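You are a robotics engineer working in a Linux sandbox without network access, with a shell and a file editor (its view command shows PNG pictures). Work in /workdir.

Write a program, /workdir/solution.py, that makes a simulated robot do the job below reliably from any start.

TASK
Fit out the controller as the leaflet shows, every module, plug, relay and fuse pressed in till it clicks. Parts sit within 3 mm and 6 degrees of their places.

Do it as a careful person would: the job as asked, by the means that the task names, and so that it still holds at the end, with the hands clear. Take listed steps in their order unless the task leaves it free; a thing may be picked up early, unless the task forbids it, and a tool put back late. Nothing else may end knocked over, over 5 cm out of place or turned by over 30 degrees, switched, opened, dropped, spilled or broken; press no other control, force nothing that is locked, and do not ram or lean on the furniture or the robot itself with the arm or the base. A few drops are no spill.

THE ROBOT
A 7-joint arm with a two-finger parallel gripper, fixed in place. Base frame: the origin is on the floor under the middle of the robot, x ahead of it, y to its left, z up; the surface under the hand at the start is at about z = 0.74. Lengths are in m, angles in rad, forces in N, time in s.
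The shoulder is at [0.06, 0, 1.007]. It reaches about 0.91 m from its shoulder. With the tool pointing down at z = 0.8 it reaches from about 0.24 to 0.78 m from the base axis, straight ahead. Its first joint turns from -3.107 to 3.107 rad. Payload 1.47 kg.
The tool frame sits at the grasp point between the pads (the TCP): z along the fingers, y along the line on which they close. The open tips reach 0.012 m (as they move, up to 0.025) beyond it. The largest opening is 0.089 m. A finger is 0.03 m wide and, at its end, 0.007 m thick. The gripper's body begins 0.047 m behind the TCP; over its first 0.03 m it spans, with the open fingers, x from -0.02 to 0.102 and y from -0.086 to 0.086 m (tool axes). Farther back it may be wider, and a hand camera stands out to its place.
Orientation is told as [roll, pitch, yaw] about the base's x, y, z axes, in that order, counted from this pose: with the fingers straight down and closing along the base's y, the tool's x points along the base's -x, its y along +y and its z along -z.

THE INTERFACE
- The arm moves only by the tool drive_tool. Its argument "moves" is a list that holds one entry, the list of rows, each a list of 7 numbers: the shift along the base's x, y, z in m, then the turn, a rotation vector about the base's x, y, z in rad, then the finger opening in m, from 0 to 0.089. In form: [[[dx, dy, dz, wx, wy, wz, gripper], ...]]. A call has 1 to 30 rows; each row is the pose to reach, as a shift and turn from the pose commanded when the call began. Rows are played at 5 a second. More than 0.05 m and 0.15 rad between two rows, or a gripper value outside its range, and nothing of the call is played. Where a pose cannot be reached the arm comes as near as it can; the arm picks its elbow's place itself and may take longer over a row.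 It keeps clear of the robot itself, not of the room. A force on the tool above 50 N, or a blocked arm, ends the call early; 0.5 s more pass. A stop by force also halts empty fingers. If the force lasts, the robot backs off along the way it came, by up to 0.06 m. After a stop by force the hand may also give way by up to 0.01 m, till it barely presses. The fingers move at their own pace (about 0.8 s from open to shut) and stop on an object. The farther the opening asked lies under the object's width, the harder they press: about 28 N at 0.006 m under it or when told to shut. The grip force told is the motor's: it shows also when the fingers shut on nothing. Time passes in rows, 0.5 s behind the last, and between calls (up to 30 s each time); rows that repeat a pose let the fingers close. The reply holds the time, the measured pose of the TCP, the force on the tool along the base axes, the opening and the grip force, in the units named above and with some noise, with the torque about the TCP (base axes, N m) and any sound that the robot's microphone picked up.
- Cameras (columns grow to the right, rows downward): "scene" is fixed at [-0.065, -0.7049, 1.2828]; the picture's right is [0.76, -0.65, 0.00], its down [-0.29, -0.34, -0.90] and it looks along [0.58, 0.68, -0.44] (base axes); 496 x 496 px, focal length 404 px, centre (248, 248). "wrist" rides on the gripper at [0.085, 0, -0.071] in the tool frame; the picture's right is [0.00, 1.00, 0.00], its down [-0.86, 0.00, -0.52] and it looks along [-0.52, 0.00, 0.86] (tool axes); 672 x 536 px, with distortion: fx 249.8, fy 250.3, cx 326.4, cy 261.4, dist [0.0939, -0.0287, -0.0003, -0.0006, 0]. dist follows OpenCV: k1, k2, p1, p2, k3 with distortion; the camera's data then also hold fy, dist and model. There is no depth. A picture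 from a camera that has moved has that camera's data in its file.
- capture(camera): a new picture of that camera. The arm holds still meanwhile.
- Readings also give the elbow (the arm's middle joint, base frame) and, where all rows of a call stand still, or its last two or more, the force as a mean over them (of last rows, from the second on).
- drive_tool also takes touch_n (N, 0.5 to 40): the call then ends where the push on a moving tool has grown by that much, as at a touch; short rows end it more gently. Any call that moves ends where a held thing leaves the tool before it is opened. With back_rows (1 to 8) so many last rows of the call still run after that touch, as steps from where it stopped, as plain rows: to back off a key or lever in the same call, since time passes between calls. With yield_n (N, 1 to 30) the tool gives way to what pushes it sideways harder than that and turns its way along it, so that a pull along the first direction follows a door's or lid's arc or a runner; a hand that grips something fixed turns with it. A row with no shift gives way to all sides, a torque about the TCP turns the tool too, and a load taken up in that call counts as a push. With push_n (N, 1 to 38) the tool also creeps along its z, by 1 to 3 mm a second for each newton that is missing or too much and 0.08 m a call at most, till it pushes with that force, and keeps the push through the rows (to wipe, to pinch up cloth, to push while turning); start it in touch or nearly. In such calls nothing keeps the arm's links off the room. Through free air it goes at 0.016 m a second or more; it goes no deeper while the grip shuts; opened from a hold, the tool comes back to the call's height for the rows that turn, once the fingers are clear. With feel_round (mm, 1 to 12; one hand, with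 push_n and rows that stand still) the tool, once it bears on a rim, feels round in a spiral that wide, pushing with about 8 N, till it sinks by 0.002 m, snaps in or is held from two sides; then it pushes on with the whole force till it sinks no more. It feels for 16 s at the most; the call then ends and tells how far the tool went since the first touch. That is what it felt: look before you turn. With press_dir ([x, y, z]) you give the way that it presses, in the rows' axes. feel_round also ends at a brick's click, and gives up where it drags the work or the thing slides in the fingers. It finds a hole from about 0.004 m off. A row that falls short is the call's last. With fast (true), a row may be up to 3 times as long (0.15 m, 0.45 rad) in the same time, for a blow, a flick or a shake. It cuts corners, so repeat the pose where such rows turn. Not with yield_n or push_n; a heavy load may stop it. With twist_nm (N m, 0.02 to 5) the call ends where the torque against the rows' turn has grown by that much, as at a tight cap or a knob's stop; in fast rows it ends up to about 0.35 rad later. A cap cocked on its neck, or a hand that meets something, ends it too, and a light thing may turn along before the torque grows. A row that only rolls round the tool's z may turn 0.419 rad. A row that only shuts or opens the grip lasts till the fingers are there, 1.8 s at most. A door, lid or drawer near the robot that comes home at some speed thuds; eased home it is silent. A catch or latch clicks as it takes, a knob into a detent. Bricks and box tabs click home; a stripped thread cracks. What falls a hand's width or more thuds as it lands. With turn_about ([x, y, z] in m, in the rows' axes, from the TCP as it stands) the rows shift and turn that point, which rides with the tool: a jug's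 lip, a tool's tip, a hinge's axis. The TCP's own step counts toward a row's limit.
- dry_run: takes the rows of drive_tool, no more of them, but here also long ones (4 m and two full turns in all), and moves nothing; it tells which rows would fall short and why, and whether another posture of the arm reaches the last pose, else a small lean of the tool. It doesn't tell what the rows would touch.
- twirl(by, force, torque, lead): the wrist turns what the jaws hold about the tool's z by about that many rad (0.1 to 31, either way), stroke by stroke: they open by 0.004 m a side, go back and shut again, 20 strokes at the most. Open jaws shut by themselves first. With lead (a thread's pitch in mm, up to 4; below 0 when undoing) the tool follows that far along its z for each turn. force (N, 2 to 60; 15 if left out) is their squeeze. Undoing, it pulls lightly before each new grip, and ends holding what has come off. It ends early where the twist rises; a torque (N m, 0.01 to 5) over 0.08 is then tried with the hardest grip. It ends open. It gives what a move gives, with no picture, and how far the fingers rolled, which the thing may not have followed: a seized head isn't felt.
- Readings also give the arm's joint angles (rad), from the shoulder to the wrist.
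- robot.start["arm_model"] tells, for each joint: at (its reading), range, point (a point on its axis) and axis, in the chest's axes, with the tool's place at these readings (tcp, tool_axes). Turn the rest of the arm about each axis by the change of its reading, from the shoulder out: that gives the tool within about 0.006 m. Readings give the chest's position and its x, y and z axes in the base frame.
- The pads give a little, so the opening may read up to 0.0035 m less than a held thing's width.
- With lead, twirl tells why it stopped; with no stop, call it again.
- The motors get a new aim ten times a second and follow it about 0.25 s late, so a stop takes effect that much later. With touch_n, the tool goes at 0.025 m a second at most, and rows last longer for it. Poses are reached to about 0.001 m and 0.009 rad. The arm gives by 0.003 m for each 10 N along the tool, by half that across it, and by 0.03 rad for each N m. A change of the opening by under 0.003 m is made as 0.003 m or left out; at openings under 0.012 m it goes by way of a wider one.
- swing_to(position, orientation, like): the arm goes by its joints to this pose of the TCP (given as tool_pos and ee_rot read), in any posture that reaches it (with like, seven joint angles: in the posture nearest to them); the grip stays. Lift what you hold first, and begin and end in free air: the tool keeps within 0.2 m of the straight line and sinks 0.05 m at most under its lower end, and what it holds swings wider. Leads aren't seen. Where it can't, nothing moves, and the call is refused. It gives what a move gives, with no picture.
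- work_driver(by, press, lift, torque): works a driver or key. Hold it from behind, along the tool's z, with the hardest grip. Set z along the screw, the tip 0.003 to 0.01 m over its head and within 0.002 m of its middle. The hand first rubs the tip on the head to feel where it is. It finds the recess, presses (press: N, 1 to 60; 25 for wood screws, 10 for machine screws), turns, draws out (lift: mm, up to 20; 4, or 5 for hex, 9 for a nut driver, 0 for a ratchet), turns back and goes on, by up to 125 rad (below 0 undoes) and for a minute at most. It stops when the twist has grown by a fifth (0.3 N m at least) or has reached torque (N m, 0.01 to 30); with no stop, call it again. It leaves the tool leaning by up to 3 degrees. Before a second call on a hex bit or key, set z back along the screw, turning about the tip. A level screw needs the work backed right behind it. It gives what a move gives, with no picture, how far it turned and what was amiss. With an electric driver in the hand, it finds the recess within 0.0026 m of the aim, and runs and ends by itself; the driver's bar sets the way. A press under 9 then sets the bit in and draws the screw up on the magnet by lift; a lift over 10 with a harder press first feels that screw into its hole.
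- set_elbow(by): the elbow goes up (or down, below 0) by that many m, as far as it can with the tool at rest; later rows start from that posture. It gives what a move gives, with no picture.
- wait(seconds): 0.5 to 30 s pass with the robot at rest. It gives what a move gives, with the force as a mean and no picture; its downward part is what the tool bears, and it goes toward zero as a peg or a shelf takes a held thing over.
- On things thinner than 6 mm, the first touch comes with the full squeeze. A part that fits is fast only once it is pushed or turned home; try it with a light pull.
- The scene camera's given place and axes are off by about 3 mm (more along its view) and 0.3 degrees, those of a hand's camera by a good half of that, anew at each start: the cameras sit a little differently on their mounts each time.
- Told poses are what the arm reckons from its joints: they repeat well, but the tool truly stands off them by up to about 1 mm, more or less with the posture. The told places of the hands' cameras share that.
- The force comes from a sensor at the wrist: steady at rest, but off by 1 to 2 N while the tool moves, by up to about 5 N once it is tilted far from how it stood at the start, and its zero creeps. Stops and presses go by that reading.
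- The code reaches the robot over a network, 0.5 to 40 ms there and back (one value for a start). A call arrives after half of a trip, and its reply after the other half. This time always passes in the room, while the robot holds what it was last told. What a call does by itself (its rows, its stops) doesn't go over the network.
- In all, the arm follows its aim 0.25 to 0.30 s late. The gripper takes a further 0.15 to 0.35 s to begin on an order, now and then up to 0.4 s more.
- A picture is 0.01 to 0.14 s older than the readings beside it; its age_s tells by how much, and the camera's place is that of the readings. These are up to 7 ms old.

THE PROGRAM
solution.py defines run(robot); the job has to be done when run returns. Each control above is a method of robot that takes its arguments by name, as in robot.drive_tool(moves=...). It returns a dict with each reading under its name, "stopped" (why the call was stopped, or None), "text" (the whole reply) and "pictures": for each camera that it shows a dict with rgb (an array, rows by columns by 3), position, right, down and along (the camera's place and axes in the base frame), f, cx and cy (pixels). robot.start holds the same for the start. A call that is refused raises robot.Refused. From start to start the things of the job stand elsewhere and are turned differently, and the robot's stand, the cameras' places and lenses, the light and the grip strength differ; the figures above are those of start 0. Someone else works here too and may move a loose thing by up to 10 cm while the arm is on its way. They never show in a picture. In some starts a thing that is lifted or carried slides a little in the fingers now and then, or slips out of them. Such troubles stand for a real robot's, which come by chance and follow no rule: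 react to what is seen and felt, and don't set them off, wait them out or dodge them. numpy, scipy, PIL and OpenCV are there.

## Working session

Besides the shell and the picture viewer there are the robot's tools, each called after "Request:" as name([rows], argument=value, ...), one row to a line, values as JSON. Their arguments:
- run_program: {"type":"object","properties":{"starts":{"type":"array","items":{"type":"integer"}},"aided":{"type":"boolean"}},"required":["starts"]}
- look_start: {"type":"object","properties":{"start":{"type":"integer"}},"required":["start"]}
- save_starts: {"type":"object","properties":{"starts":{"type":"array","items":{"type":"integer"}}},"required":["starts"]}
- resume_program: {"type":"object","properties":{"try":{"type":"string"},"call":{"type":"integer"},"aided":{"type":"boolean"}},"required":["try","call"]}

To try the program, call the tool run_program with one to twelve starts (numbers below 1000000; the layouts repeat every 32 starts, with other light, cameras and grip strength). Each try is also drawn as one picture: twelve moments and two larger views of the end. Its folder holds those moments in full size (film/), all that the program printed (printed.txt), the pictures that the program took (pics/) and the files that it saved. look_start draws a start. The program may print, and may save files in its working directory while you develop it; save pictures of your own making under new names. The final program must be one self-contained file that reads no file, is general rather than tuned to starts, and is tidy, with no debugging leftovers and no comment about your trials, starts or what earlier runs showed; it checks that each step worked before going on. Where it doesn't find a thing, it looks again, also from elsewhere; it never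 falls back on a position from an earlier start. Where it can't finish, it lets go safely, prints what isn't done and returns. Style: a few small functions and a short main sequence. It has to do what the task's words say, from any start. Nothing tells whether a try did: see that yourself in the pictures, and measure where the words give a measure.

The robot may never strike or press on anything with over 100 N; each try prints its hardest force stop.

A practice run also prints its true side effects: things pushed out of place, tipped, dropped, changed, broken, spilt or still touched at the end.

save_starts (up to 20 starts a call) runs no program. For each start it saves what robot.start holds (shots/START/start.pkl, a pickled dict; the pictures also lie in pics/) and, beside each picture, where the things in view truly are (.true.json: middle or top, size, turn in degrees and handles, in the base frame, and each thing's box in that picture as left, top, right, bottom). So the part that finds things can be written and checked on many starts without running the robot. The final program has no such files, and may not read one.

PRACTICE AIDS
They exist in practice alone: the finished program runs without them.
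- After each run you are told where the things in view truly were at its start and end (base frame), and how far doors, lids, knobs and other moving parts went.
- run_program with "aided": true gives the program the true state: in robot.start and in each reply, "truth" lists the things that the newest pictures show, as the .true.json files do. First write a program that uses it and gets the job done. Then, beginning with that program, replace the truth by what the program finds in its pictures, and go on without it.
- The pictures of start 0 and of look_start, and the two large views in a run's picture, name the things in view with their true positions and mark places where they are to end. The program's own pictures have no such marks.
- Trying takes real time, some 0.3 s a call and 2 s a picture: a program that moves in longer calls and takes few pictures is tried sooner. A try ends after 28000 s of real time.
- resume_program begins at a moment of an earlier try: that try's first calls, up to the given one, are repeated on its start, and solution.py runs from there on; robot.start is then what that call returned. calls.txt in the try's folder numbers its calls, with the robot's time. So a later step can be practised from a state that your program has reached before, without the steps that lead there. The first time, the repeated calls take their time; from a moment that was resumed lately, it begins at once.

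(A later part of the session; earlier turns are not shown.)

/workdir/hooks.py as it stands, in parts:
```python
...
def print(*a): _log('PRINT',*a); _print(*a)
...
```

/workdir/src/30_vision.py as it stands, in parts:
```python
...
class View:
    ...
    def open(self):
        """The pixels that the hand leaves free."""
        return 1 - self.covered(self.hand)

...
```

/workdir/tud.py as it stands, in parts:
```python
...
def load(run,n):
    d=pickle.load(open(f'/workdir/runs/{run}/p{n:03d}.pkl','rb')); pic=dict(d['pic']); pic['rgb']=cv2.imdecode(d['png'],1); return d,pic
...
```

Request:
run_program(starts=[24,25,26,27,28,29,30,31], aided=false)

```text
start 24: the program ran to its end; ended at 1455 s after 823 calls; force stops 0; side effects: none; picture: runs/048_start24/film.png
truly, at the start (base frame, m): grey power module middle [0.807, 0.383, 0.771], turned -59.0 degrees; orange supply plug middle [0.515, -0.24, 0.753], turned -58.0 degrees; black processor module middle [0.658, -0.288, 0.771], turned -79.0 degrees; purple memory key middle [0.589, 0.328, 0.753], turned -76.0 degrees; blue input module middle [0.693, 0.303, 0.771], turned -89.0 degrees; blue terminal plug middle [0.686, 0.223, 0.753], turned -61.0 degrees; red output module middle [0.777, -0.449, 0.771], turned -97.0 degrees; red terminal plug middle [0.539, -0.381, 0.753], turned -95.0 degrees; yellow analogue module middle [0.656, -0.368, 0.771], turned -55.0 degrees; yellow terminal plug middle [0.606, -0.225, 0.753], turned -88.0 degrees; green bus module middle [0.788, 0.211, 0.771], turned -92.0 degrees; green terminal plug middle [0.587, 0.271, 0.753], turned -73.0 degrees; plug-in relay middle [0.398, 0.265, 0.758], turned -116.0 degrees; plug-in relay middle [0.403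, -0.274, 0.758], turned -95.0 degrees; plug-in relay middle [0.504, 0.355, 0.758], turned -105.0 degrees; plug-in relay middle [0.476, -0.332, 0.758], turned -72.0 degrees
truly, at the end (base frame, m): grey power module middle [0.646, 0.116, 0.787], turned -90.0 degrees; orange supply plug middle [0.628, 0.116, 0.825], turned -90.0 degrees; black processor module middle [0.646, 0.048, 0.787], turned -90.0 degrees; purple memory key middle [0.628, 0.048, 0.825], turned -90.0 degrees; blue input module middle [0.646, -0.01, 0.787], turned -90.0 degrees; blue terminal plug middle [0.628, -0.01, 0.825], turned -90.0 degrees; red output module middle [0.646, -0.062, 0.787], turned -90.0 degrees; red terminal plug middle [0.628, -0.062, 0.825], turned -90.0 degrees; yellow analogue module middle [0.646, -0.114, 0.787], turned -90.0 degrees; yellow terminal plug middle [0.628, -0.114, 0.825], turned -90.0 degrees; green bus module middle [0.646, -0.166, 0.787], turned -90.0 degrees; green terminal plug middle [0.628, -0.166, 0.825], turned -90.0 degrees; plug-in relay middle [0.539, 0.086, 0.776], turned -90.0 degrees; plug-in relay middle [0.539, -0.006, 0.776], turned -90.0 degrees; plug-in relay middle [0.539, 0.04, 0.776], turned -90.0 degrees; plug-in relay middle [0.539, -0.052, 0.777], turned -90.0 degrees
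processor module: it slipped out of the fingers
output module: it does not snap home
All parts are fitted.

start 25: the program ran to its end; ended at 1273 s after 731 calls; force stops 0; side effects: none; picture: runs/048_start25/film.png
truly, at the start (base frame, m): grey power module middle [0.685, 0.391, 0.771], turned -103.0 degrees; orange supply plug middle [0.469, -0.215, 0.753], turned -119.0 degrees; black processor module middle [0.682, -0.247, 0.771], turned -101.0 degrees; purple memory key middle [0.556, 0.43, 0.753], turned -128.0 degrees; blue input module middle [0.686, 0.307, 0.771], turned -85.0 degrees; blue terminal plug middle [0.563, 0.294, 0.753], turned -116.0 degrees; red output module middle [0.781, -0.418, 0.771], turned -61.0 degrees; red terminal plug middle [0.457, -0.311, 0.753], turned -105.0 degrees; yellow analogue module middle [0.663, -0.368, 0.771], turned -109.0 degrees; yellow terminal plug middle [0.524, -0.268, 0.753], turned -88.0 degrees; green bus module middle [0.691, 0.231, 0.771], turned -87.0 degrees; green terminal plug middle [0.587, 0.229, 0.753], turned -101.0 degrees; plug-in relay middle [0.477, 0.418, 0.758], turned -99.0 degrees; plug-in relay middle [0.639, -0.306, 0.758], turned -115.0 degrees; plug-in relay middle [0.416, 0.222, 0.758], turned -97.0 degrees; plug-in relay middle [0.39, -0.266, 0.758], turned -101.0 degrees
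truly, at the end (base frame, m): grey power module middle [0.646, 0.116, 0.787], turned -90.0 degrees; orange supply plug middle [0.628, 0.116, 0.825], turned -90.0 degrees; black processor module middle [0.646, 0.048, 0.787], turned -90.0 degrees; purple memory key middle [0.628, 0.048, 0.825], turned -90.0 degrees; blue input module middle [0.646, -0.01, 0.787], turned -90.0 degrees; blue terminal plug middle [0.628, -0.01, 0.825], turned -90.0 degrees; red output module middle [0.646, -0.062, 0.787], turned -90.0 degrees; red terminal plug middle [0.628, -0.062, 0.825], turned -90.0 degrees; yellow analogue module middle [0.646, -0.114, 0.787], turned -90.0 degrees; yellow terminal plug middle [0.628, -0.114, 0.825], turned -90.0 degrees; green bus module middle [0.646, -0.166, 0.787], turned -90.0 degrees; green terminal plug middle [0.628, -0.166, 0.825], turned -90.0 degrees; plug-in relay middle [0.539, -0.052, 0.776], turned -90.0 degrees; plug-in relay middle [0.539, -0.006, 0.776], turned -90.0 degrees; plug-in relay middle [0.539, 0.086, 0.776], turned -90.0 degrees; plug-in relay middle [0.539, 0.04, 0.776], turned -90.0 degrees
relay: the fingers did not shut on it squarely
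All parts are fitted.

start 26: the program ran to its end; ended at 1239 s after 760 calls; force stops 0; side effects: none; picture: runs/048_start26/film.png
truly, at the start (base frame, m): grey power module middle [0.665, 0.432, 0.771], turned -110.0 degrees; orange supply plug middle [0.589, -0.275, 0.753], turned -54.0 degrees; black processor module middle [0.676, -0.235, 0.771], turned -96.0 degrees; purple memory key middle [0.477, 0.41, 0.753], turned -93.0 degrees; blue input module middle [0.664, 0.334, 0.771], turned -111.0 degrees; blue terminal plug middle [0.586, 0.291, 0.753], turned -96.0 degrees; red output module middle [0.727, -0.296, 0.771], turned -85.0 degrees; red terminal plug middle [0.674, -0.405, 0.753], turned -57.0 degrees; yellow analogue module middle [0.687, -0.347, 0.771], turned -87.0 degrees; yellow terminal plug middle [0.591, -0.228, 0.753], turned -104.0 degrees; green bus module middle [0.69, 0.233, 0.771], turned -92.0 degrees; green terminal plug middle [0.57, 0.216, 0.753], turned -69.0 degrees; plug-in relay middle [0.384, 0.377, 0.758], turned -124.0 degrees; plug-in relay middle [0.428, -0.294, 0.758], turned -101.0 degrees; plug-in relay middle [0.436, 0.251, 0.758], turned -113.0 degrees; plug-in relay middle [0.487, -0.327, 0.758], turned -126.0 degrees
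truly, at the end (base frame, m): grey power module middle [0.646, 0.116, 0.787], turned -90.0 degrees; orange supply plug middle [0.628, 0.116, 0.825], turned -90.0 degrees; black processor module middle [0.646, 0.048, 0.787], turned -90.0 degrees; purple memory key middle [0.628, 0.048, 0.825], turned -90.0 degrees; blue input module middle [0.646, -0.01, 0.787], turned -90.0 degrees; blue terminal plug middle [0.628, -0.01, 0.825], turned -90.0 degrees; red output module middle [0.646, -0.062, 0.787], turned -90.0 degrees; red terminal plug middle [0.628, -0.062, 0.825], turned -91.0 degrees; yellow analogue module middle [0.646, -0.114, 0.787], turned -90.0 degrees; yellow terminal plug middle [0.628, -0.114, 0.825], turned -90.0 degrees; green bus module middle [0.646, -0.166, 0.787], turned -90.0 degrees; green terminal plug middle [0.628, -0.166, 0.825], turned -90.0 degrees; plug-in relay middle [0.539, -0.052, 0.776], turned -90.0 degrees; plug-in relay middle [0.539, 0.04, 0.776], turned -90.0 degrees; plug-in relay middle [0.539, 0.086, 0.776], turned -90.0 degrees; plug-in relay middle [0.539, -0.006, 0.776], turned -90.0 degrees
input module: it slipped out of the fingers
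All parts are fitted.

start 27: the program ran to its end; ended at 1332 s after 781 calls; force stops 0; side effects: none; picture: runs/048_start27/film.png
truly, at the start (base frame, m): grey power module middle [0.666, 0.393, 0.771], turned -105.0 degrees; orange supply plug middle [0.573, -0.3, 0.753], turned -69.0 degrees; black processor module middle [0.669, -0.273, 0.771], turned -90.0 degrees; purple memory key middle [0.541, 0.434, 0.753], turned -126.0 degrees; blue input module middle [0.686, 0.317, 0.771], turned -106.0 degrees; blue terminal plug middle [0.556, 0.265, 0.753], turned -64.0 degrees; red output module middle [0.722, -0.41, 0.771], turned -78.0 degrees; red terminal plug middle [0.52, -0.272, 0.753], turned -90.0 degrees; yellow analogue module middle [0.719, -0.35, 0.771], turned -77.0 degrees; yellow terminal plug middle [0.548, -0.368, 0.753], turned -61.0 degrees; green bus module middle [0.723, 0.228, 0.771], turned -83.0 degrees; green terminal plug middle [0.444, 0.108, 0.753], turned -121.0 degrees; plug-in relay middle [0.494, 0.396, 0.758], turned -86.0 degrees; plug-in relay middle [0.442, -0.193, 0.758], turned -53.0 degrees; plug-in relay middle [0.43, 0.312, 0.758], turned -117.0 degrees; plug-in relay middle [0.391, -0.241, 0.758], turned -86.0 degrees
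truly, at the end (base frame, m): grey power module middle [0.646, 0.116, 0.787], turned -90.0 degrees; orange supply plug middle [0.628, 0.116, 0.825], turned -90.0 degrees; black processor module middle [0.646, 0.048, 0.787], turned -90.0 degrees; purple memory key middle [0.628, 0.048, 0.825], turned -90.0 degrees; blue input module middle [0.646, -0.01, 0.787], turned -90.0 degrees; blue terminal plug middle [0.628, -0.01, 0.825], turned -90.0 degrees; red output module middle [0.646, -0.062, 0.787], turned -90.0 degrees; red terminal plug middle [0.628, -0.062, 0.825], turned -90.0 degrees; yellow analogue module middle [0.646, -0.114, 0.787], turned -90.0 degrees; yellow terminal plug middle [0.628, -0.114, 0.825], turned -90.0 degrees; green bus module middle [0.646, -0.166, 0.787], turned -90.0 degrees; green terminal plug middle [0.628, -0.166, 0.825], turned -90.0 degrees; plug-in relay middle [0.539, -0.052, 0.776], turned -90.0 degrees; plug-in relay middle [0.539, 0.04, 0.776], turned -90.0 degrees; plug-in relay middle [0.539, 0.086, 0.776], turned -90.0 degrees; plug-in relay middle [0.539, -0.006, 0.776], turned -90.0 degrees
output module: it slipped out of the fingers
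All parts are fitted.

start 28: the program ran to its end; ended at 1299 s after 747 calls; force stops 0; side effects: none; picture: runs/048_start28/film.png
truly, at the start (base frame, m): grey power module middle [0.585, 0.459, 0.771], turned -88.0 degrees; orange supply plug middle [0.526, -0.243, 0.753], turned -117.0 degrees; black processor module middle [0.682, -0.238, 0.771], turned -92.0 degrees; purple memory key middle [0.56, 0.405, 0.753], turned -64.0 degrees; blue input module middle [0.791, 0.307, 0.771], turned -65.0 degrees; blue terminal plug middle [0.597, 0.282, 0.753], turned -111.0 degrees; red output module middle [0.781, -0.435, 0.771], turned -74.0 degrees; red terminal plug middle [0.508, -0.366, 0.753], turned -122.0 degrees; yellow analogue module middle [0.678, -0.329, 0.771], turned -55.0 degrees; yellow terminal plug middle [0.581, -0.32, 0.753], turned -112.0 degrees; green bus module middle [0.71, 0.203, 0.771], turned -80.0 degrees; green terminal plug middle [0.531, 0.252, 0.753], turned -94.0 degrees; plug-in relay middle [0.436, 0.332, 0.758], turned -93.0 degrees; plug-in relay middle [0.458, -0.264, 0.758], turned -118.0 degrees; plug-in relay middle [0.521, 0.31, 0.758], turned -64.0 degrees; plug-in relay middle [0.392, -0.334, 0.758], turned -88.0 degrees
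truly, at the end (base frame, m): grey power module middle [0.646, 0.116, 0.787], turned -90.0 degrees; orange supply plug middle [0.628, 0.116, 0.825], turned -90.0 degrees; black processor module middle [0.646, 0.048, 0.787], turned -90.0 degrees; purple memory key middle [0.628, 0.048, 0.825], turned -90.0 degrees; blue input module middle [0.646, -0.01, 0.787], turned -90.0 degrees; blue terminal plug middle [0.628, -0.01, 0.825], turned -90.0 degrees; red output module middle [0.646, -0.062, 0.787], turned -90.0 degrees; red terminal plug middle [0.628, -0.062, 0.825], turned -90.0 degrees; yellow analogue module middle [0.646, -0.114, 0.787], turned -90.0 degrees; yellow terminal plug middle [0.628, -0.114, 0.825], turned -90.0 degrees; green bus module middle [0.646, -0.166, 0.787], turned -90.0 degrees; green terminal plug middle [0.628, -0.166, 0.825], turned -90.0 degrees; plug-in relay middle [0.539, 0.04, 0.776], turned -90.0 degrees; plug-in relay middle [0.539, -0.006, 0.776], turned -90.0 degrees; plug-in relay middle [0.539, 0.086, 0.776], turned -90.0 degrees; plug-in relay middle [0.539, -0.052, 0.777], turned -90.0 degrees
All parts are fitted.

start 29: the program ran to its end; ended at 1197 s after 743 calls; force stops 0; side effects: none; picture: runs/048_start29/film.png
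truly, at the start (base frame, m): grey power module middle [0.657, 0.452, 0.771], turned -117.0 degrees; orange supply plug middle [0.573, -0.261, 0.753], turned -70.0 degrees; black processor module middle [0.67, -0.246, 0.771], turned -116.0 degrees; purple memory key middle [0.548, 0.338, 0.753], turned -103.0 degrees; blue input module middle [0.789, 0.317, 0.771], turned -85.0 degrees; blue terminal plug middle [0.604, 0.183, 0.753], turned -106.0 degrees; red output module middle [0.802, -0.432, 0.771], turned -85.0 degrees; red terminal plug middle [0.509, -0.352, 0.753], turned -59.0 degrees; yellow analogue module middle [0.677, -0.328, 0.771], turned -75.0 degrees; yellow terminal plug middle [0.587, -0.332, 0.753], turned -97.0 degrees; green bus module middle [0.67, 0.268, 0.771], turned -79.0 degrees; green terminal plug middle [0.534, 0.224, 0.753], turned -116.0 degrees; plug-in relay middle [0.385, 0.373, 0.758], turned -103.0 degrees; plug-in relay middle [0.405, -0.266, 0.758], turned -72.0 degrees; plug-in relay middle [0.455, 0.182, 0.758], turned -97.0 degrees; plug-in relay middle [0.521, -0.243, 0.758], turned -120.0 degrees
truly, at the end (base frame, m): grey power module middle [0.646, 0.116, 0.787], turned -90.0 degrees; orange supply plug middle [0.628, 0.116, 0.825], turned -90.0 degrees; black processor module middle [0.646, 0.048, 0.787], turned -90.0 degrees; purple memory key middle [0.628, 0.048, 0.825], turned -90.0 degrees; blue input module middle [0.646, -0.01, 0.787], turned -90.0 degrees; blue terminal plug middle [0.628, -0.01, 0.825], turned -90.0 degrees; red output module middle [0.646, -0.062, 0.787], turned -90.0 degrees; red terminal plug middle [0.628, -0.062, 0.825], turned -90.0 degrees; yellow analogue module middle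 [0.646, -0.114, 0.787], turned -90.0 degrees; yellow terminal plug middle [0.628, -0.114, 0.825], turned -90.0 degrees; green bus module middle [0.646, -0.166, 0.787], turned -90.0 degrees; green terminal plug middle [0.628, -0.166, 0.825], turned -90.0 degrees; plug-in relay middle [0.539, -0.052, 0.776], turned -90.0 degrees; plug-in relay middle [0.539, -0.006, 0.776], turned -89.0 degrees; plug-in relay middle [0.539, 0.132, 0.776], turned -90.0 degrees; plug-in relay middle [0.539, 0.04, 0.776], turned -90.0 degrees
relay: the fingers did not shut on it squarely
All parts are fitted.

start 30: the program ran to its end; ended at 1207 s after 753 calls; force stops 0; side effects: none; picture: runs/048_start30/film.png
truly, at the start (base frame, m): grey power module middle [0.602, 0.46, 0.771], turned -92.0 degrees; orange supply plug middle [0.594, -0.268, 0.753], turned -117.0 degrees; black processor module middle [0.676, -0.26, 0.771], turned -95.0 degrees; purple memory key middle [0.485, 0.437, 0.753], turned -74.0 degrees; blue input module middle [0.747, 0.308, 0.771], turned -108.0 degrees; blue terminal plug middle [0.5, 0.258, 0.753], turned -124.0 degrees; red output module middle [0.749, -0.431, 0.771], turned -104.0 degrees; red terminal plug middle [0.624, -0.392, 0.753], turned -104.0 degrees; yellow analogue module middle [0.746, -0.349, 0.771], turned -92.0 degrees; yellow terminal plug middle [0.504, -0.304, 0.753], turned -65.0 degrees; green bus module middle [0.661, 0.219, 0.771], turned -77.0 degrees; green terminal plug middle [0.589, 0.274, 0.753], turned -106.0 degrees; plug-in relay middle [0.407, 0.346, 0.758], turned -80.0 degrees; plug-in relay middle [0.377, -0.234, 0.758], turned -87.0 degrees; plug-in relay middle [0.625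, 0.314, 0.758], turned -87.0 degrees; plug-in relay middle [0.63, -0.32, 0.758], turned -80.0 degrees
truly, at the end (base frame, m): grey power module middle [0.646, 0.116, 0.787], turned -90.0 degrees; orange supply plug middle [0.628, 0.116, 0.825], turned -90.0 degrees; black processor module middle [0.646, 0.048, 0.787], turned -90.0 degrees; purple memory key middle [0.628, 0.048, 0.825], turned -90.0 degrees; blue input module middle [0.646, -0.01, 0.787], turned -90.0 degrees; blue terminal plug middle [0.628, -0.01, 0.825], turned -90.0 degrees; red output module middle [0.646, -0.062, 0.787], turned -90.0 degrees; red terminal plug middle [0.628, -0.062, 0.825], turned -90.0 degrees; yellow analogue module middle [0.646, -0.114, 0.787], turned -90.0 degrees; yellow terminal plug middle [0.628, -0.114, 0.825], turned -90.0 degrees; green bus module middle [0.646, -0.166, 0.787], turned -90.0 degrees; green terminal plug middle [0.628, -0.166, 0.825], turned -90.0 degrees; plug-in relay middle [0.539, -0.052, 0.776], turned -90.0 degrees; plug-in relay middle [0.539, 0.04, 0.776], turned -90.0 degrees; plug-in relay middle [0.539, 0.086, 0.776], turned -90.0 degrees; plug-in relay middle [0.539, -0.006, 0.776], turned -90.0 degrees
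green plug: it slipped out of the fingers
All parts are fitted.

start 31: the program ran to its end; ended at 1121 s after 679 calls; force stops 0; side effects: none; picture: runs/048_start31/film.png
truly, at the start (base frame, m): grey power module middle [0.798, 0.363, 0.771], turned -75.0 degrees; orange supply plug middle [0.606, -0.231, 0.753], turned -52.0 degrees; black processor module middle [0.769, -0.245, 0.771], turned -67.0 degrees; purple memory key middle [0.608, 0.343, 0.753], turned -106.0 degrees; blue input module middle [0.685, 0.343, 0.771], turned -89.0 degrees; blue terminal plug middle [0.658, 0.185, 0.753], turned -76.0 degrees; red output module middle [0.675, -0.467, 0.771], turned -67.0 degrees; red terminal plug middle [0.613, -0.38, 0.753], turned -127.0 degrees; yellow analogue module middle [0.735, -0.358, 0.771], turned -73.0 degrees; yellow terminal plug middle [0.584, -0.326, 0.753], turned -117.0 degrees; green bus module middle [0.668, 0.269, 0.771], turned -69.0 degrees; green terminal plug middle [0.554, 0.238, 0.753], turned -120.0 degrees; plug-in relay middle [0.622, 0.433, 0.758], turned -124.0 degrees; plug-in relay middle [0.508, -0.255, 0.758], turned -94.0 degrees; plug-in relay middle [0.438, 0.256, 0.758], turned -68.0 degrees; plug-in relay middle [0.379, -0.212, 0.758], turned -64.0 degrees
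truly, at the end (base frame, m): grey power module middle [0.646, 0.116, 0.787], turned -90.0 degrees; orange supply plug middle [0.628, 0.116, 0.825], turned -90.0 degrees; black processor module middle [0.645, 0.048, 0.787], turned -90.0 degrees; purple memory key middle [0.628, 0.048, 0.825], turned -90.0 degrees; blue input module middle [0.646, -0.01, 0.787], turned -90.0 degrees; blue terminal plug middle [0.628, -0.01, 0.825], turned -89.0 degrees; red output module middle [0.646, -0.062, 0.787], turned -90.0 degrees; red terminal plug middle [0.628, -0.062, 0.825], turned -90.0 degrees; yellow analogue module middle [0.646, -0.114, 0.787], turned -90.0 degrees; yellow terminal plug middle [0.628, -0.114, 0.825], turned -89.0 degrees; green bus module middle [0.646, -0.166, 0.787], turned -90.0 degrees; green terminal plug middle [0.628, -0.166, 0.825], turned -90.0 degrees; plug-in relay middle [0.539, -0.052, 0.776], turned -90.0 degrees; plug-in relay middle [0.539, 0.04, 0.776], turned -90.0 degrees; plug-in relay middle [0.539, 0.086, 0.776], turned -90.0 degrees; plug-in relay middle [0.539, -0.006, 0.776], turned -90.0 degrees
All parts are fitted.
```

```bash
cd /workdir && python3 tend.py 048 | tail -2; ls runs/048_start24 runs/048_start24/pics | head -20; cat tleaf2.py; cat tend.py
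```

```text
runs/048_start24:
calls.txt
film
film.png
pics
printed.txt
solution.py

runs/048_start24/pics:
000_scene.json
000_scene.png
000_wrist.json
000_wrist.png
005_wrist.json
005_wrist.png
008_wrist.json
008_wrist.png
012_wrist.json
012_wrist.png
015_wrist.json
import sys,pickle,glob
src=''.join(open(f).read() for f in sorted(glob.glob('/workdir/src/[1-5]*.py')))
exec(src)
def load(run,n):
    d=pickle.load(open(f'runs/{run}/p{n:03d}.pkl','rb')); pic=dict(d['pic']); pic['rgb']=cv2.imdecode(d['png'],1); return d,pic
run=sys.argv[1]
d9,_=load(run,25)
L=d9['leaflet'][0][0]
ims=[]
for n in (1,):
    d,pic=load(run,n); eye=Eye(pic,d['tool']); eye.mount=d9['mount']; v=View(eye,pic,d['gap'])
    pts=grid([-0.003],np.arange(0.21,-0.21,-0.00033),np.arange(0.15,-0.15,-0.00033))
    im=sample(v.rgb,v.project(apply(L,pts))).reshape(len(np.arange(0.21,-0.21,-0.00033)),-1,3).transpose(1,0,2)
    ims.append(im)
from PIL import Image
Image.fromarray(np.vstack(ims)).save('v/a.png')
import sys,glob,json,cv2,numpy as np
from scipy.spatial.transform import Rotation
def rect(png,z,xs,ys):
    j=json.load(open(png[:-4]+'.json')); im=cv2.imread(png)
    R=np.array([j['right'],j['down'],j['along']]); X,Y=np.meshgrid(xs,ys,indexing='ij')
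    P=(np.stack([X,Y,X*0+z],-1)-j['position'])@R.T
    uv=cv2.projectPoints(P.reshape(-1,1,3),np.zeros(3),np.zeros(3),np.array([[j['f'],0,j['cx']],[0,j['fy'],j['cy']],[0,0,1]]),np.array(j['dist'],float))[0].reshape(*X.shape,2).astype(np.float32)
    return cv2.remap(im,uv,None,cv2.INTER_CUBIC)
tiles=[]
for r in sorted(glob.glob(f'runs/{sys.argv[1]}_*')):
    f=sorted(glob.glob(r+'/pics/*wrist.png'))[-1]
    t=rect(f,0.79,np.arange(0.72,0.49,-0.0006),np.arange(0.19,-0.23,-0.0006)); cv2.putText(t,r[9:],(5,375),0,0.6,(0,0,255),2); tiles.append(t)
if len(tiles)%2: tiles.append(tiles[0]*0)
cv2.imwrite(f'end_{sys.argv[1]}.png',np.vstack([np.hstack(tiles[i:i+2]) for i in range(0,len(tiles),2)]))
```

View /workdir/end_048.png

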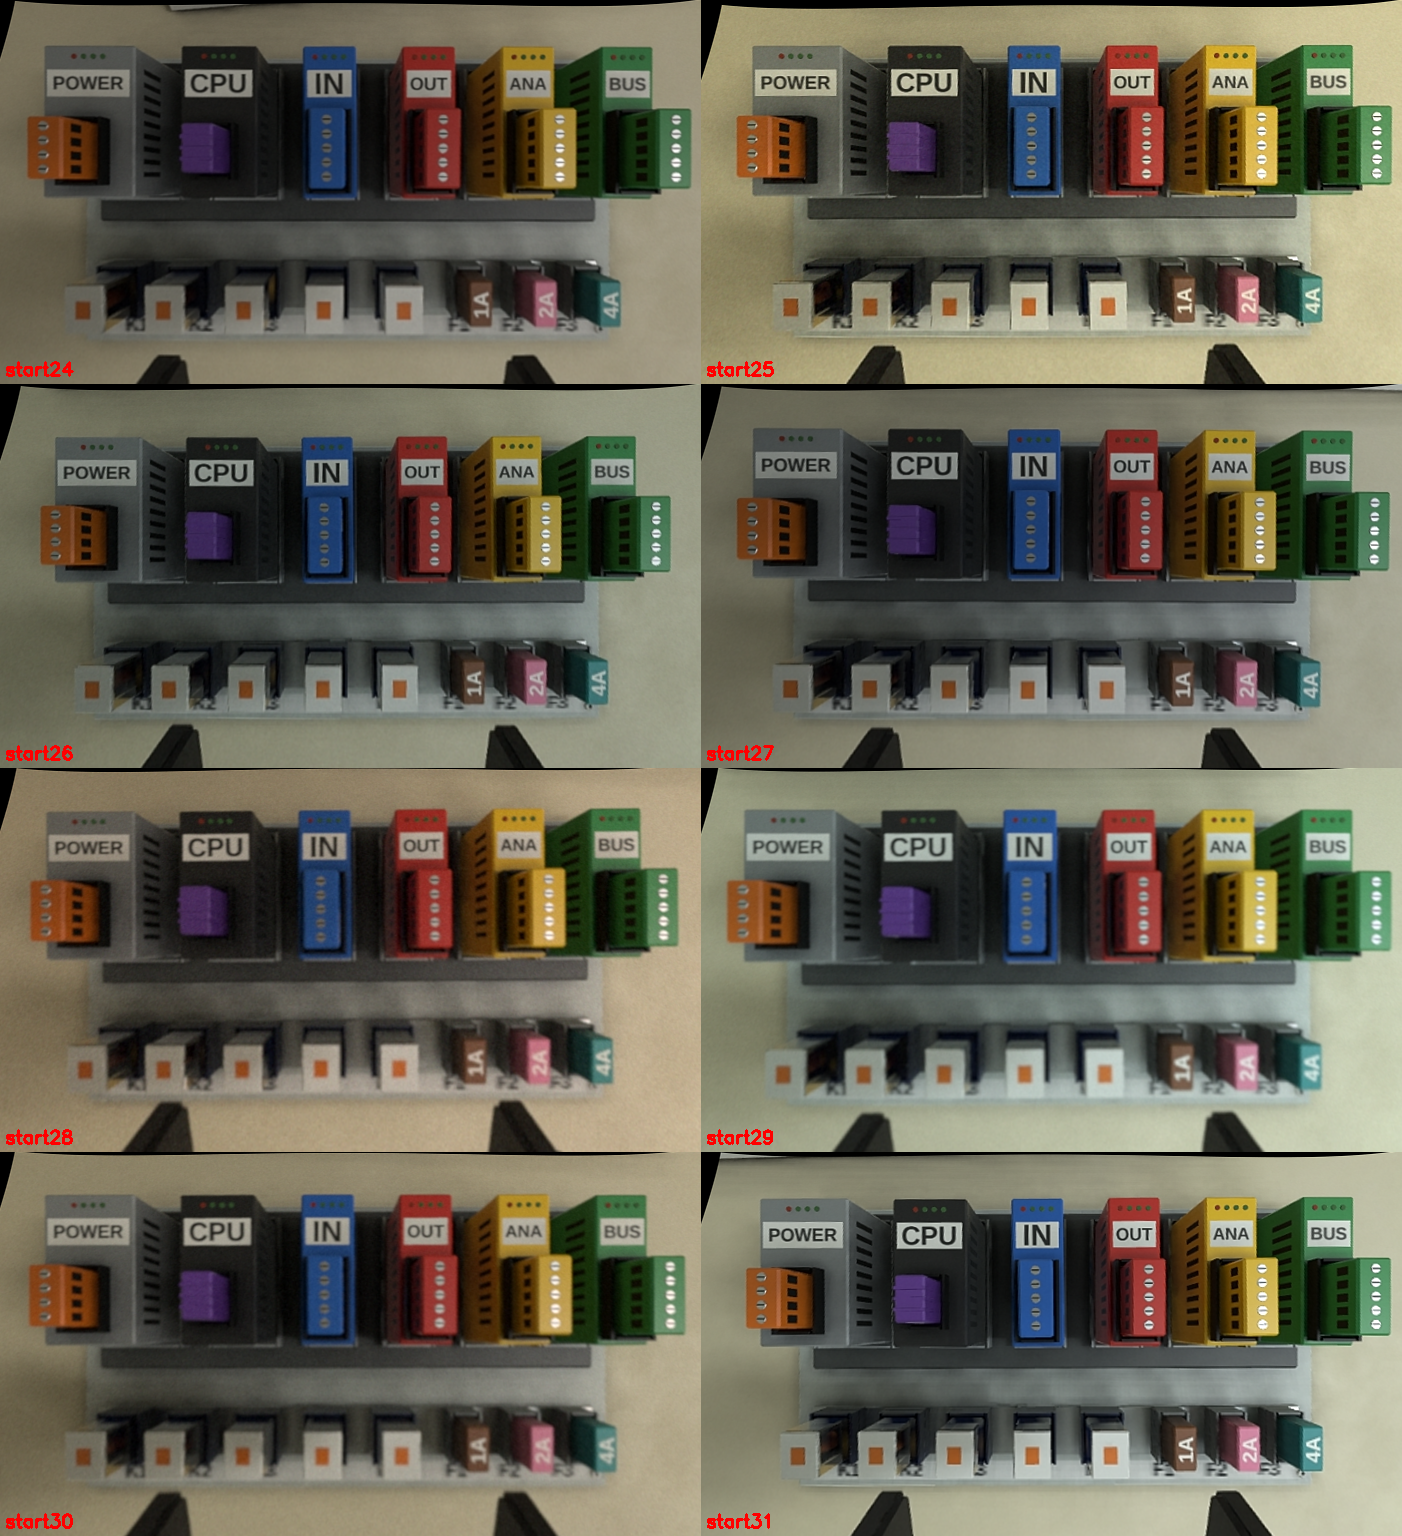

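```bash
cd /workdir && python3 - <<'E'
import cv2,numpy as np
t=[]
for s in range(24,32):
    im=cv2.imread(f'runs/048_start{s}/pics/005_wrist.png')
    import glob
    f=sorted(glob.glob(f'runs/048_start{s}/pics/*wrist.png'))[1]
    im=cv2.imread(f)[20:330,90:590]
    cv2.putText(im,str(s),(5,300),0,0.7,(0,0,255),2); t.append(im)
t.append(t[0]*0)
cv2.imwrite('v/a.png',np.vstack([np.hstack(t[i:i+3]) for i in (0,3,6)]))
fs=sorted(glob.glob('runs/048_start24/pics/*wrist.png')); print([f[-13:-10] for f in fs][18:62])
E
```

```text
['064', '072', '077', '083', '094', '123', '128', '136', '140', '144', '147', '152', '155', '159', '164', '168', '195', '200', '205', '232', '236', '240', '250', '260', '270', '279', '289', '300', '308', '311', '315', '319', '322', '325', '329', '334', '338', '362', '366', '371', '397', '401', '406', '415'][ WARN:0@0.064] global loadsave.cpp:275 findDecoder imread_('runs/048_start26/pics/005_wrist.png'): can't open/read file: check file path/integrity
[ WARN:0@0.152] global loadsave.cpp:275 findDecoder imread_('runs/048_start30/pics/005_wrist.png'): can't open/read file: check file path/integrity
[ WARN:0@0.166] global loadsave.cpp:275 findDecoder imread_('runs/048_start31/pics/005_wrist.png'): can't open/read file: check file path/integrity
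```

View /workdir/v/a.png

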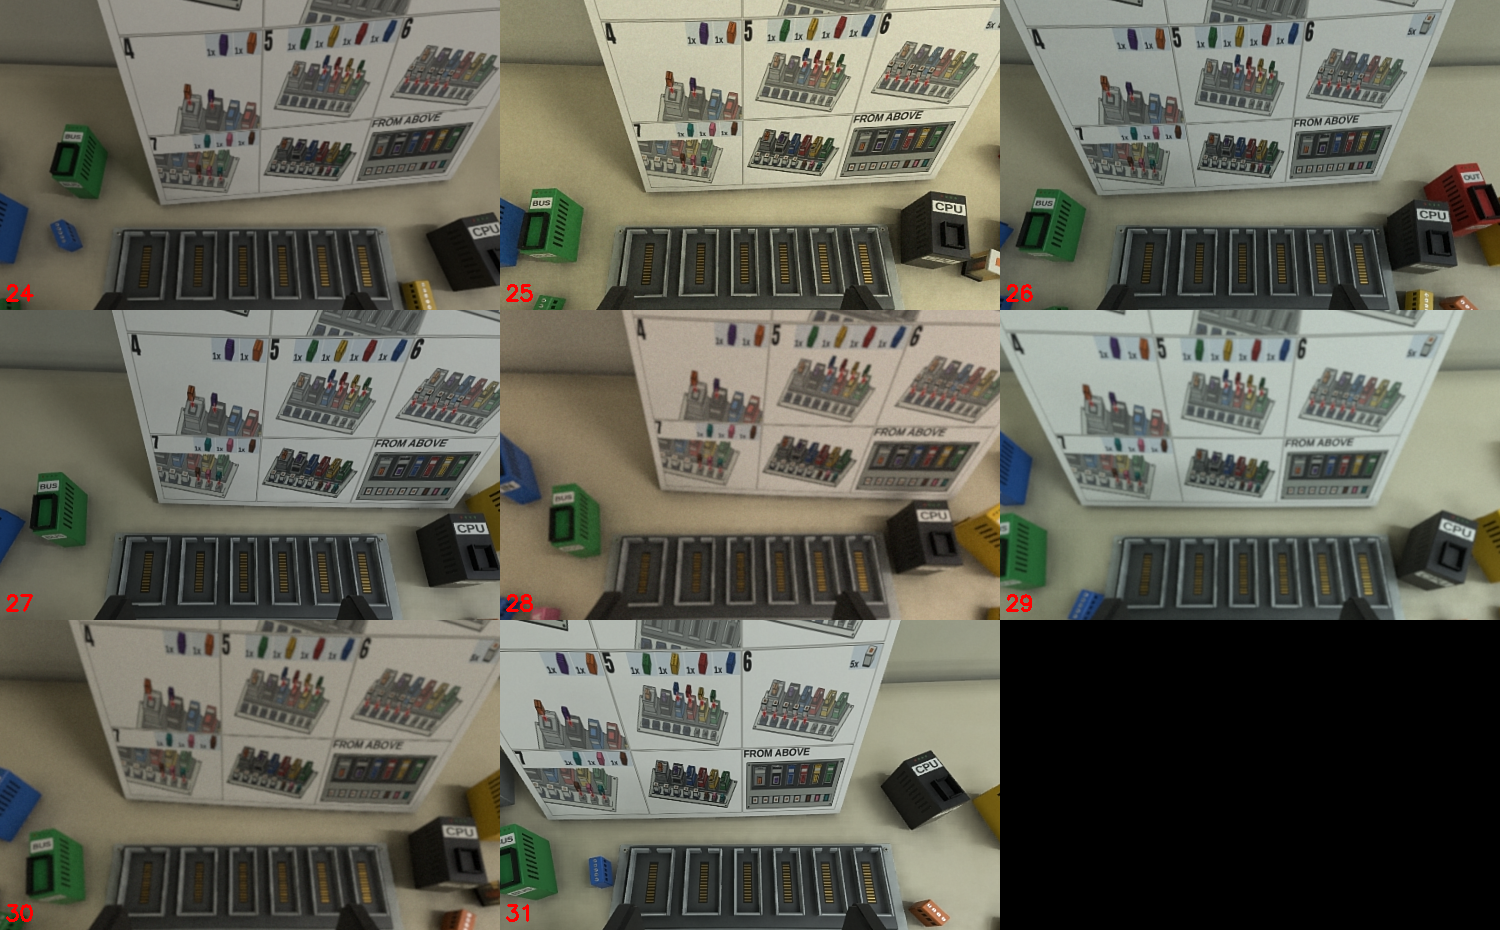

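```bash
cd /workdir && python3 - <<'E'
import cv2,numpy as np,json
t=[]
for n in ('236','240','250','289','366','371'):
    im=cv2.imread(f'runs/048_start24/pics/{n}_wrist.png')[150:480,130:530]
    j=json.load(open(f'runs/048_start24/pics/{n}_wrist.json')); print(n,np.round(j['position'],4),np.round(j['along'],2))
    cv2.putText(im,n,(5,20),0,0.7,(0,0,255),2); t.append(im)
cv2.imwrite('v/a.png',np.vstack([np.hstack(t[i:i+3]) for i in (0,3)]))
E
sed -n '236,300p;366,380p' runs/048_start24/calls.txt | awk '{printf "%s:%s:%s ", $1,$2,substr($4,1,3)}'
```

```text
236 [ 0.7882 -0.4506  0.9096] [ 0.16 -0.02 -0.99]
240 [ 0.656  -0.0609  0.979 ] [ 0.16 -0.   -0.99]
250 [ 0.6563 -0.0624  0.9792] [ 0.16  0.   -0.99]
289 [ 0.6562 -0.0614  0.9797] [ 0.16  0.   -0.99]
366 [ 0.7225 -0.3192  0.8549] [-0.42 -0.3  -0.86]
371 [ 0.7263 -0.113   0.9247] [-0.52 -0.   -0.86]
236:421.6:dri 237:438.8:dri 238:440.1:dri 239:441.0:dri 240:442.1:swi 241:443.1:wai 242:443.1:cap 243:445.4:dri 244:446.5:dri 245:464.1:dri 246:465.6:dri 247:466.8:dri 248:467.8:dri 249:468.9:swi 250:469.9:wai 251:469.9:cap 252:472.2:dri 253:473.9:dri 254:491.0:dri 255:492.2:dri 256:493.2:dri 257:494.3:dri 258:496.3:swi 259:497.4:wai 260:500.4:dri 261:500.4:cap 262:503.4:dri 263:504.6:dri 264:505.8:dri 265:506.9:dri 266:508.5:dri 267:511.1:swi 268:512.1:wai 269:512.1:cap 270:514.3:swi 271:515.3:wai 272:515.4:cap 273:517.3:swi 274:518.3:wai 275:518.3:cap 276:520.8:dri 277:523.3:swi 278:524.3:wai 279:524.4:cap 280:527.1:swi 281:528.1:wai 282:528.1:cap 283:531.1:swi 284:532.1:wai 285:532.1:cap 286:534.4:dri 287:538.1:swi 288:539.1:wai 289:539.1:cap 290:540.7:dri 291:543.5:dri 292:544.9:dri 293:544.9:cap 294:546.9:dri 295:548.6:swi 296:549.6:wai 297:549.6:cap 298:552.0:dri 299:553.4:dri 300:564.1:dri 366:682.2:dri 367:683.2:dri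 368:684.0:swi 369:685.1:wai 370:685.1:cap 371:687.6:dri 372:689.3:dri 373:693.0:dri 374:694.1:dri 375:695.3:dri 376:696.3:dri 377:697.6:dri 378:698.9:swi 379:699.9:wai 380:705.2:dri 
```

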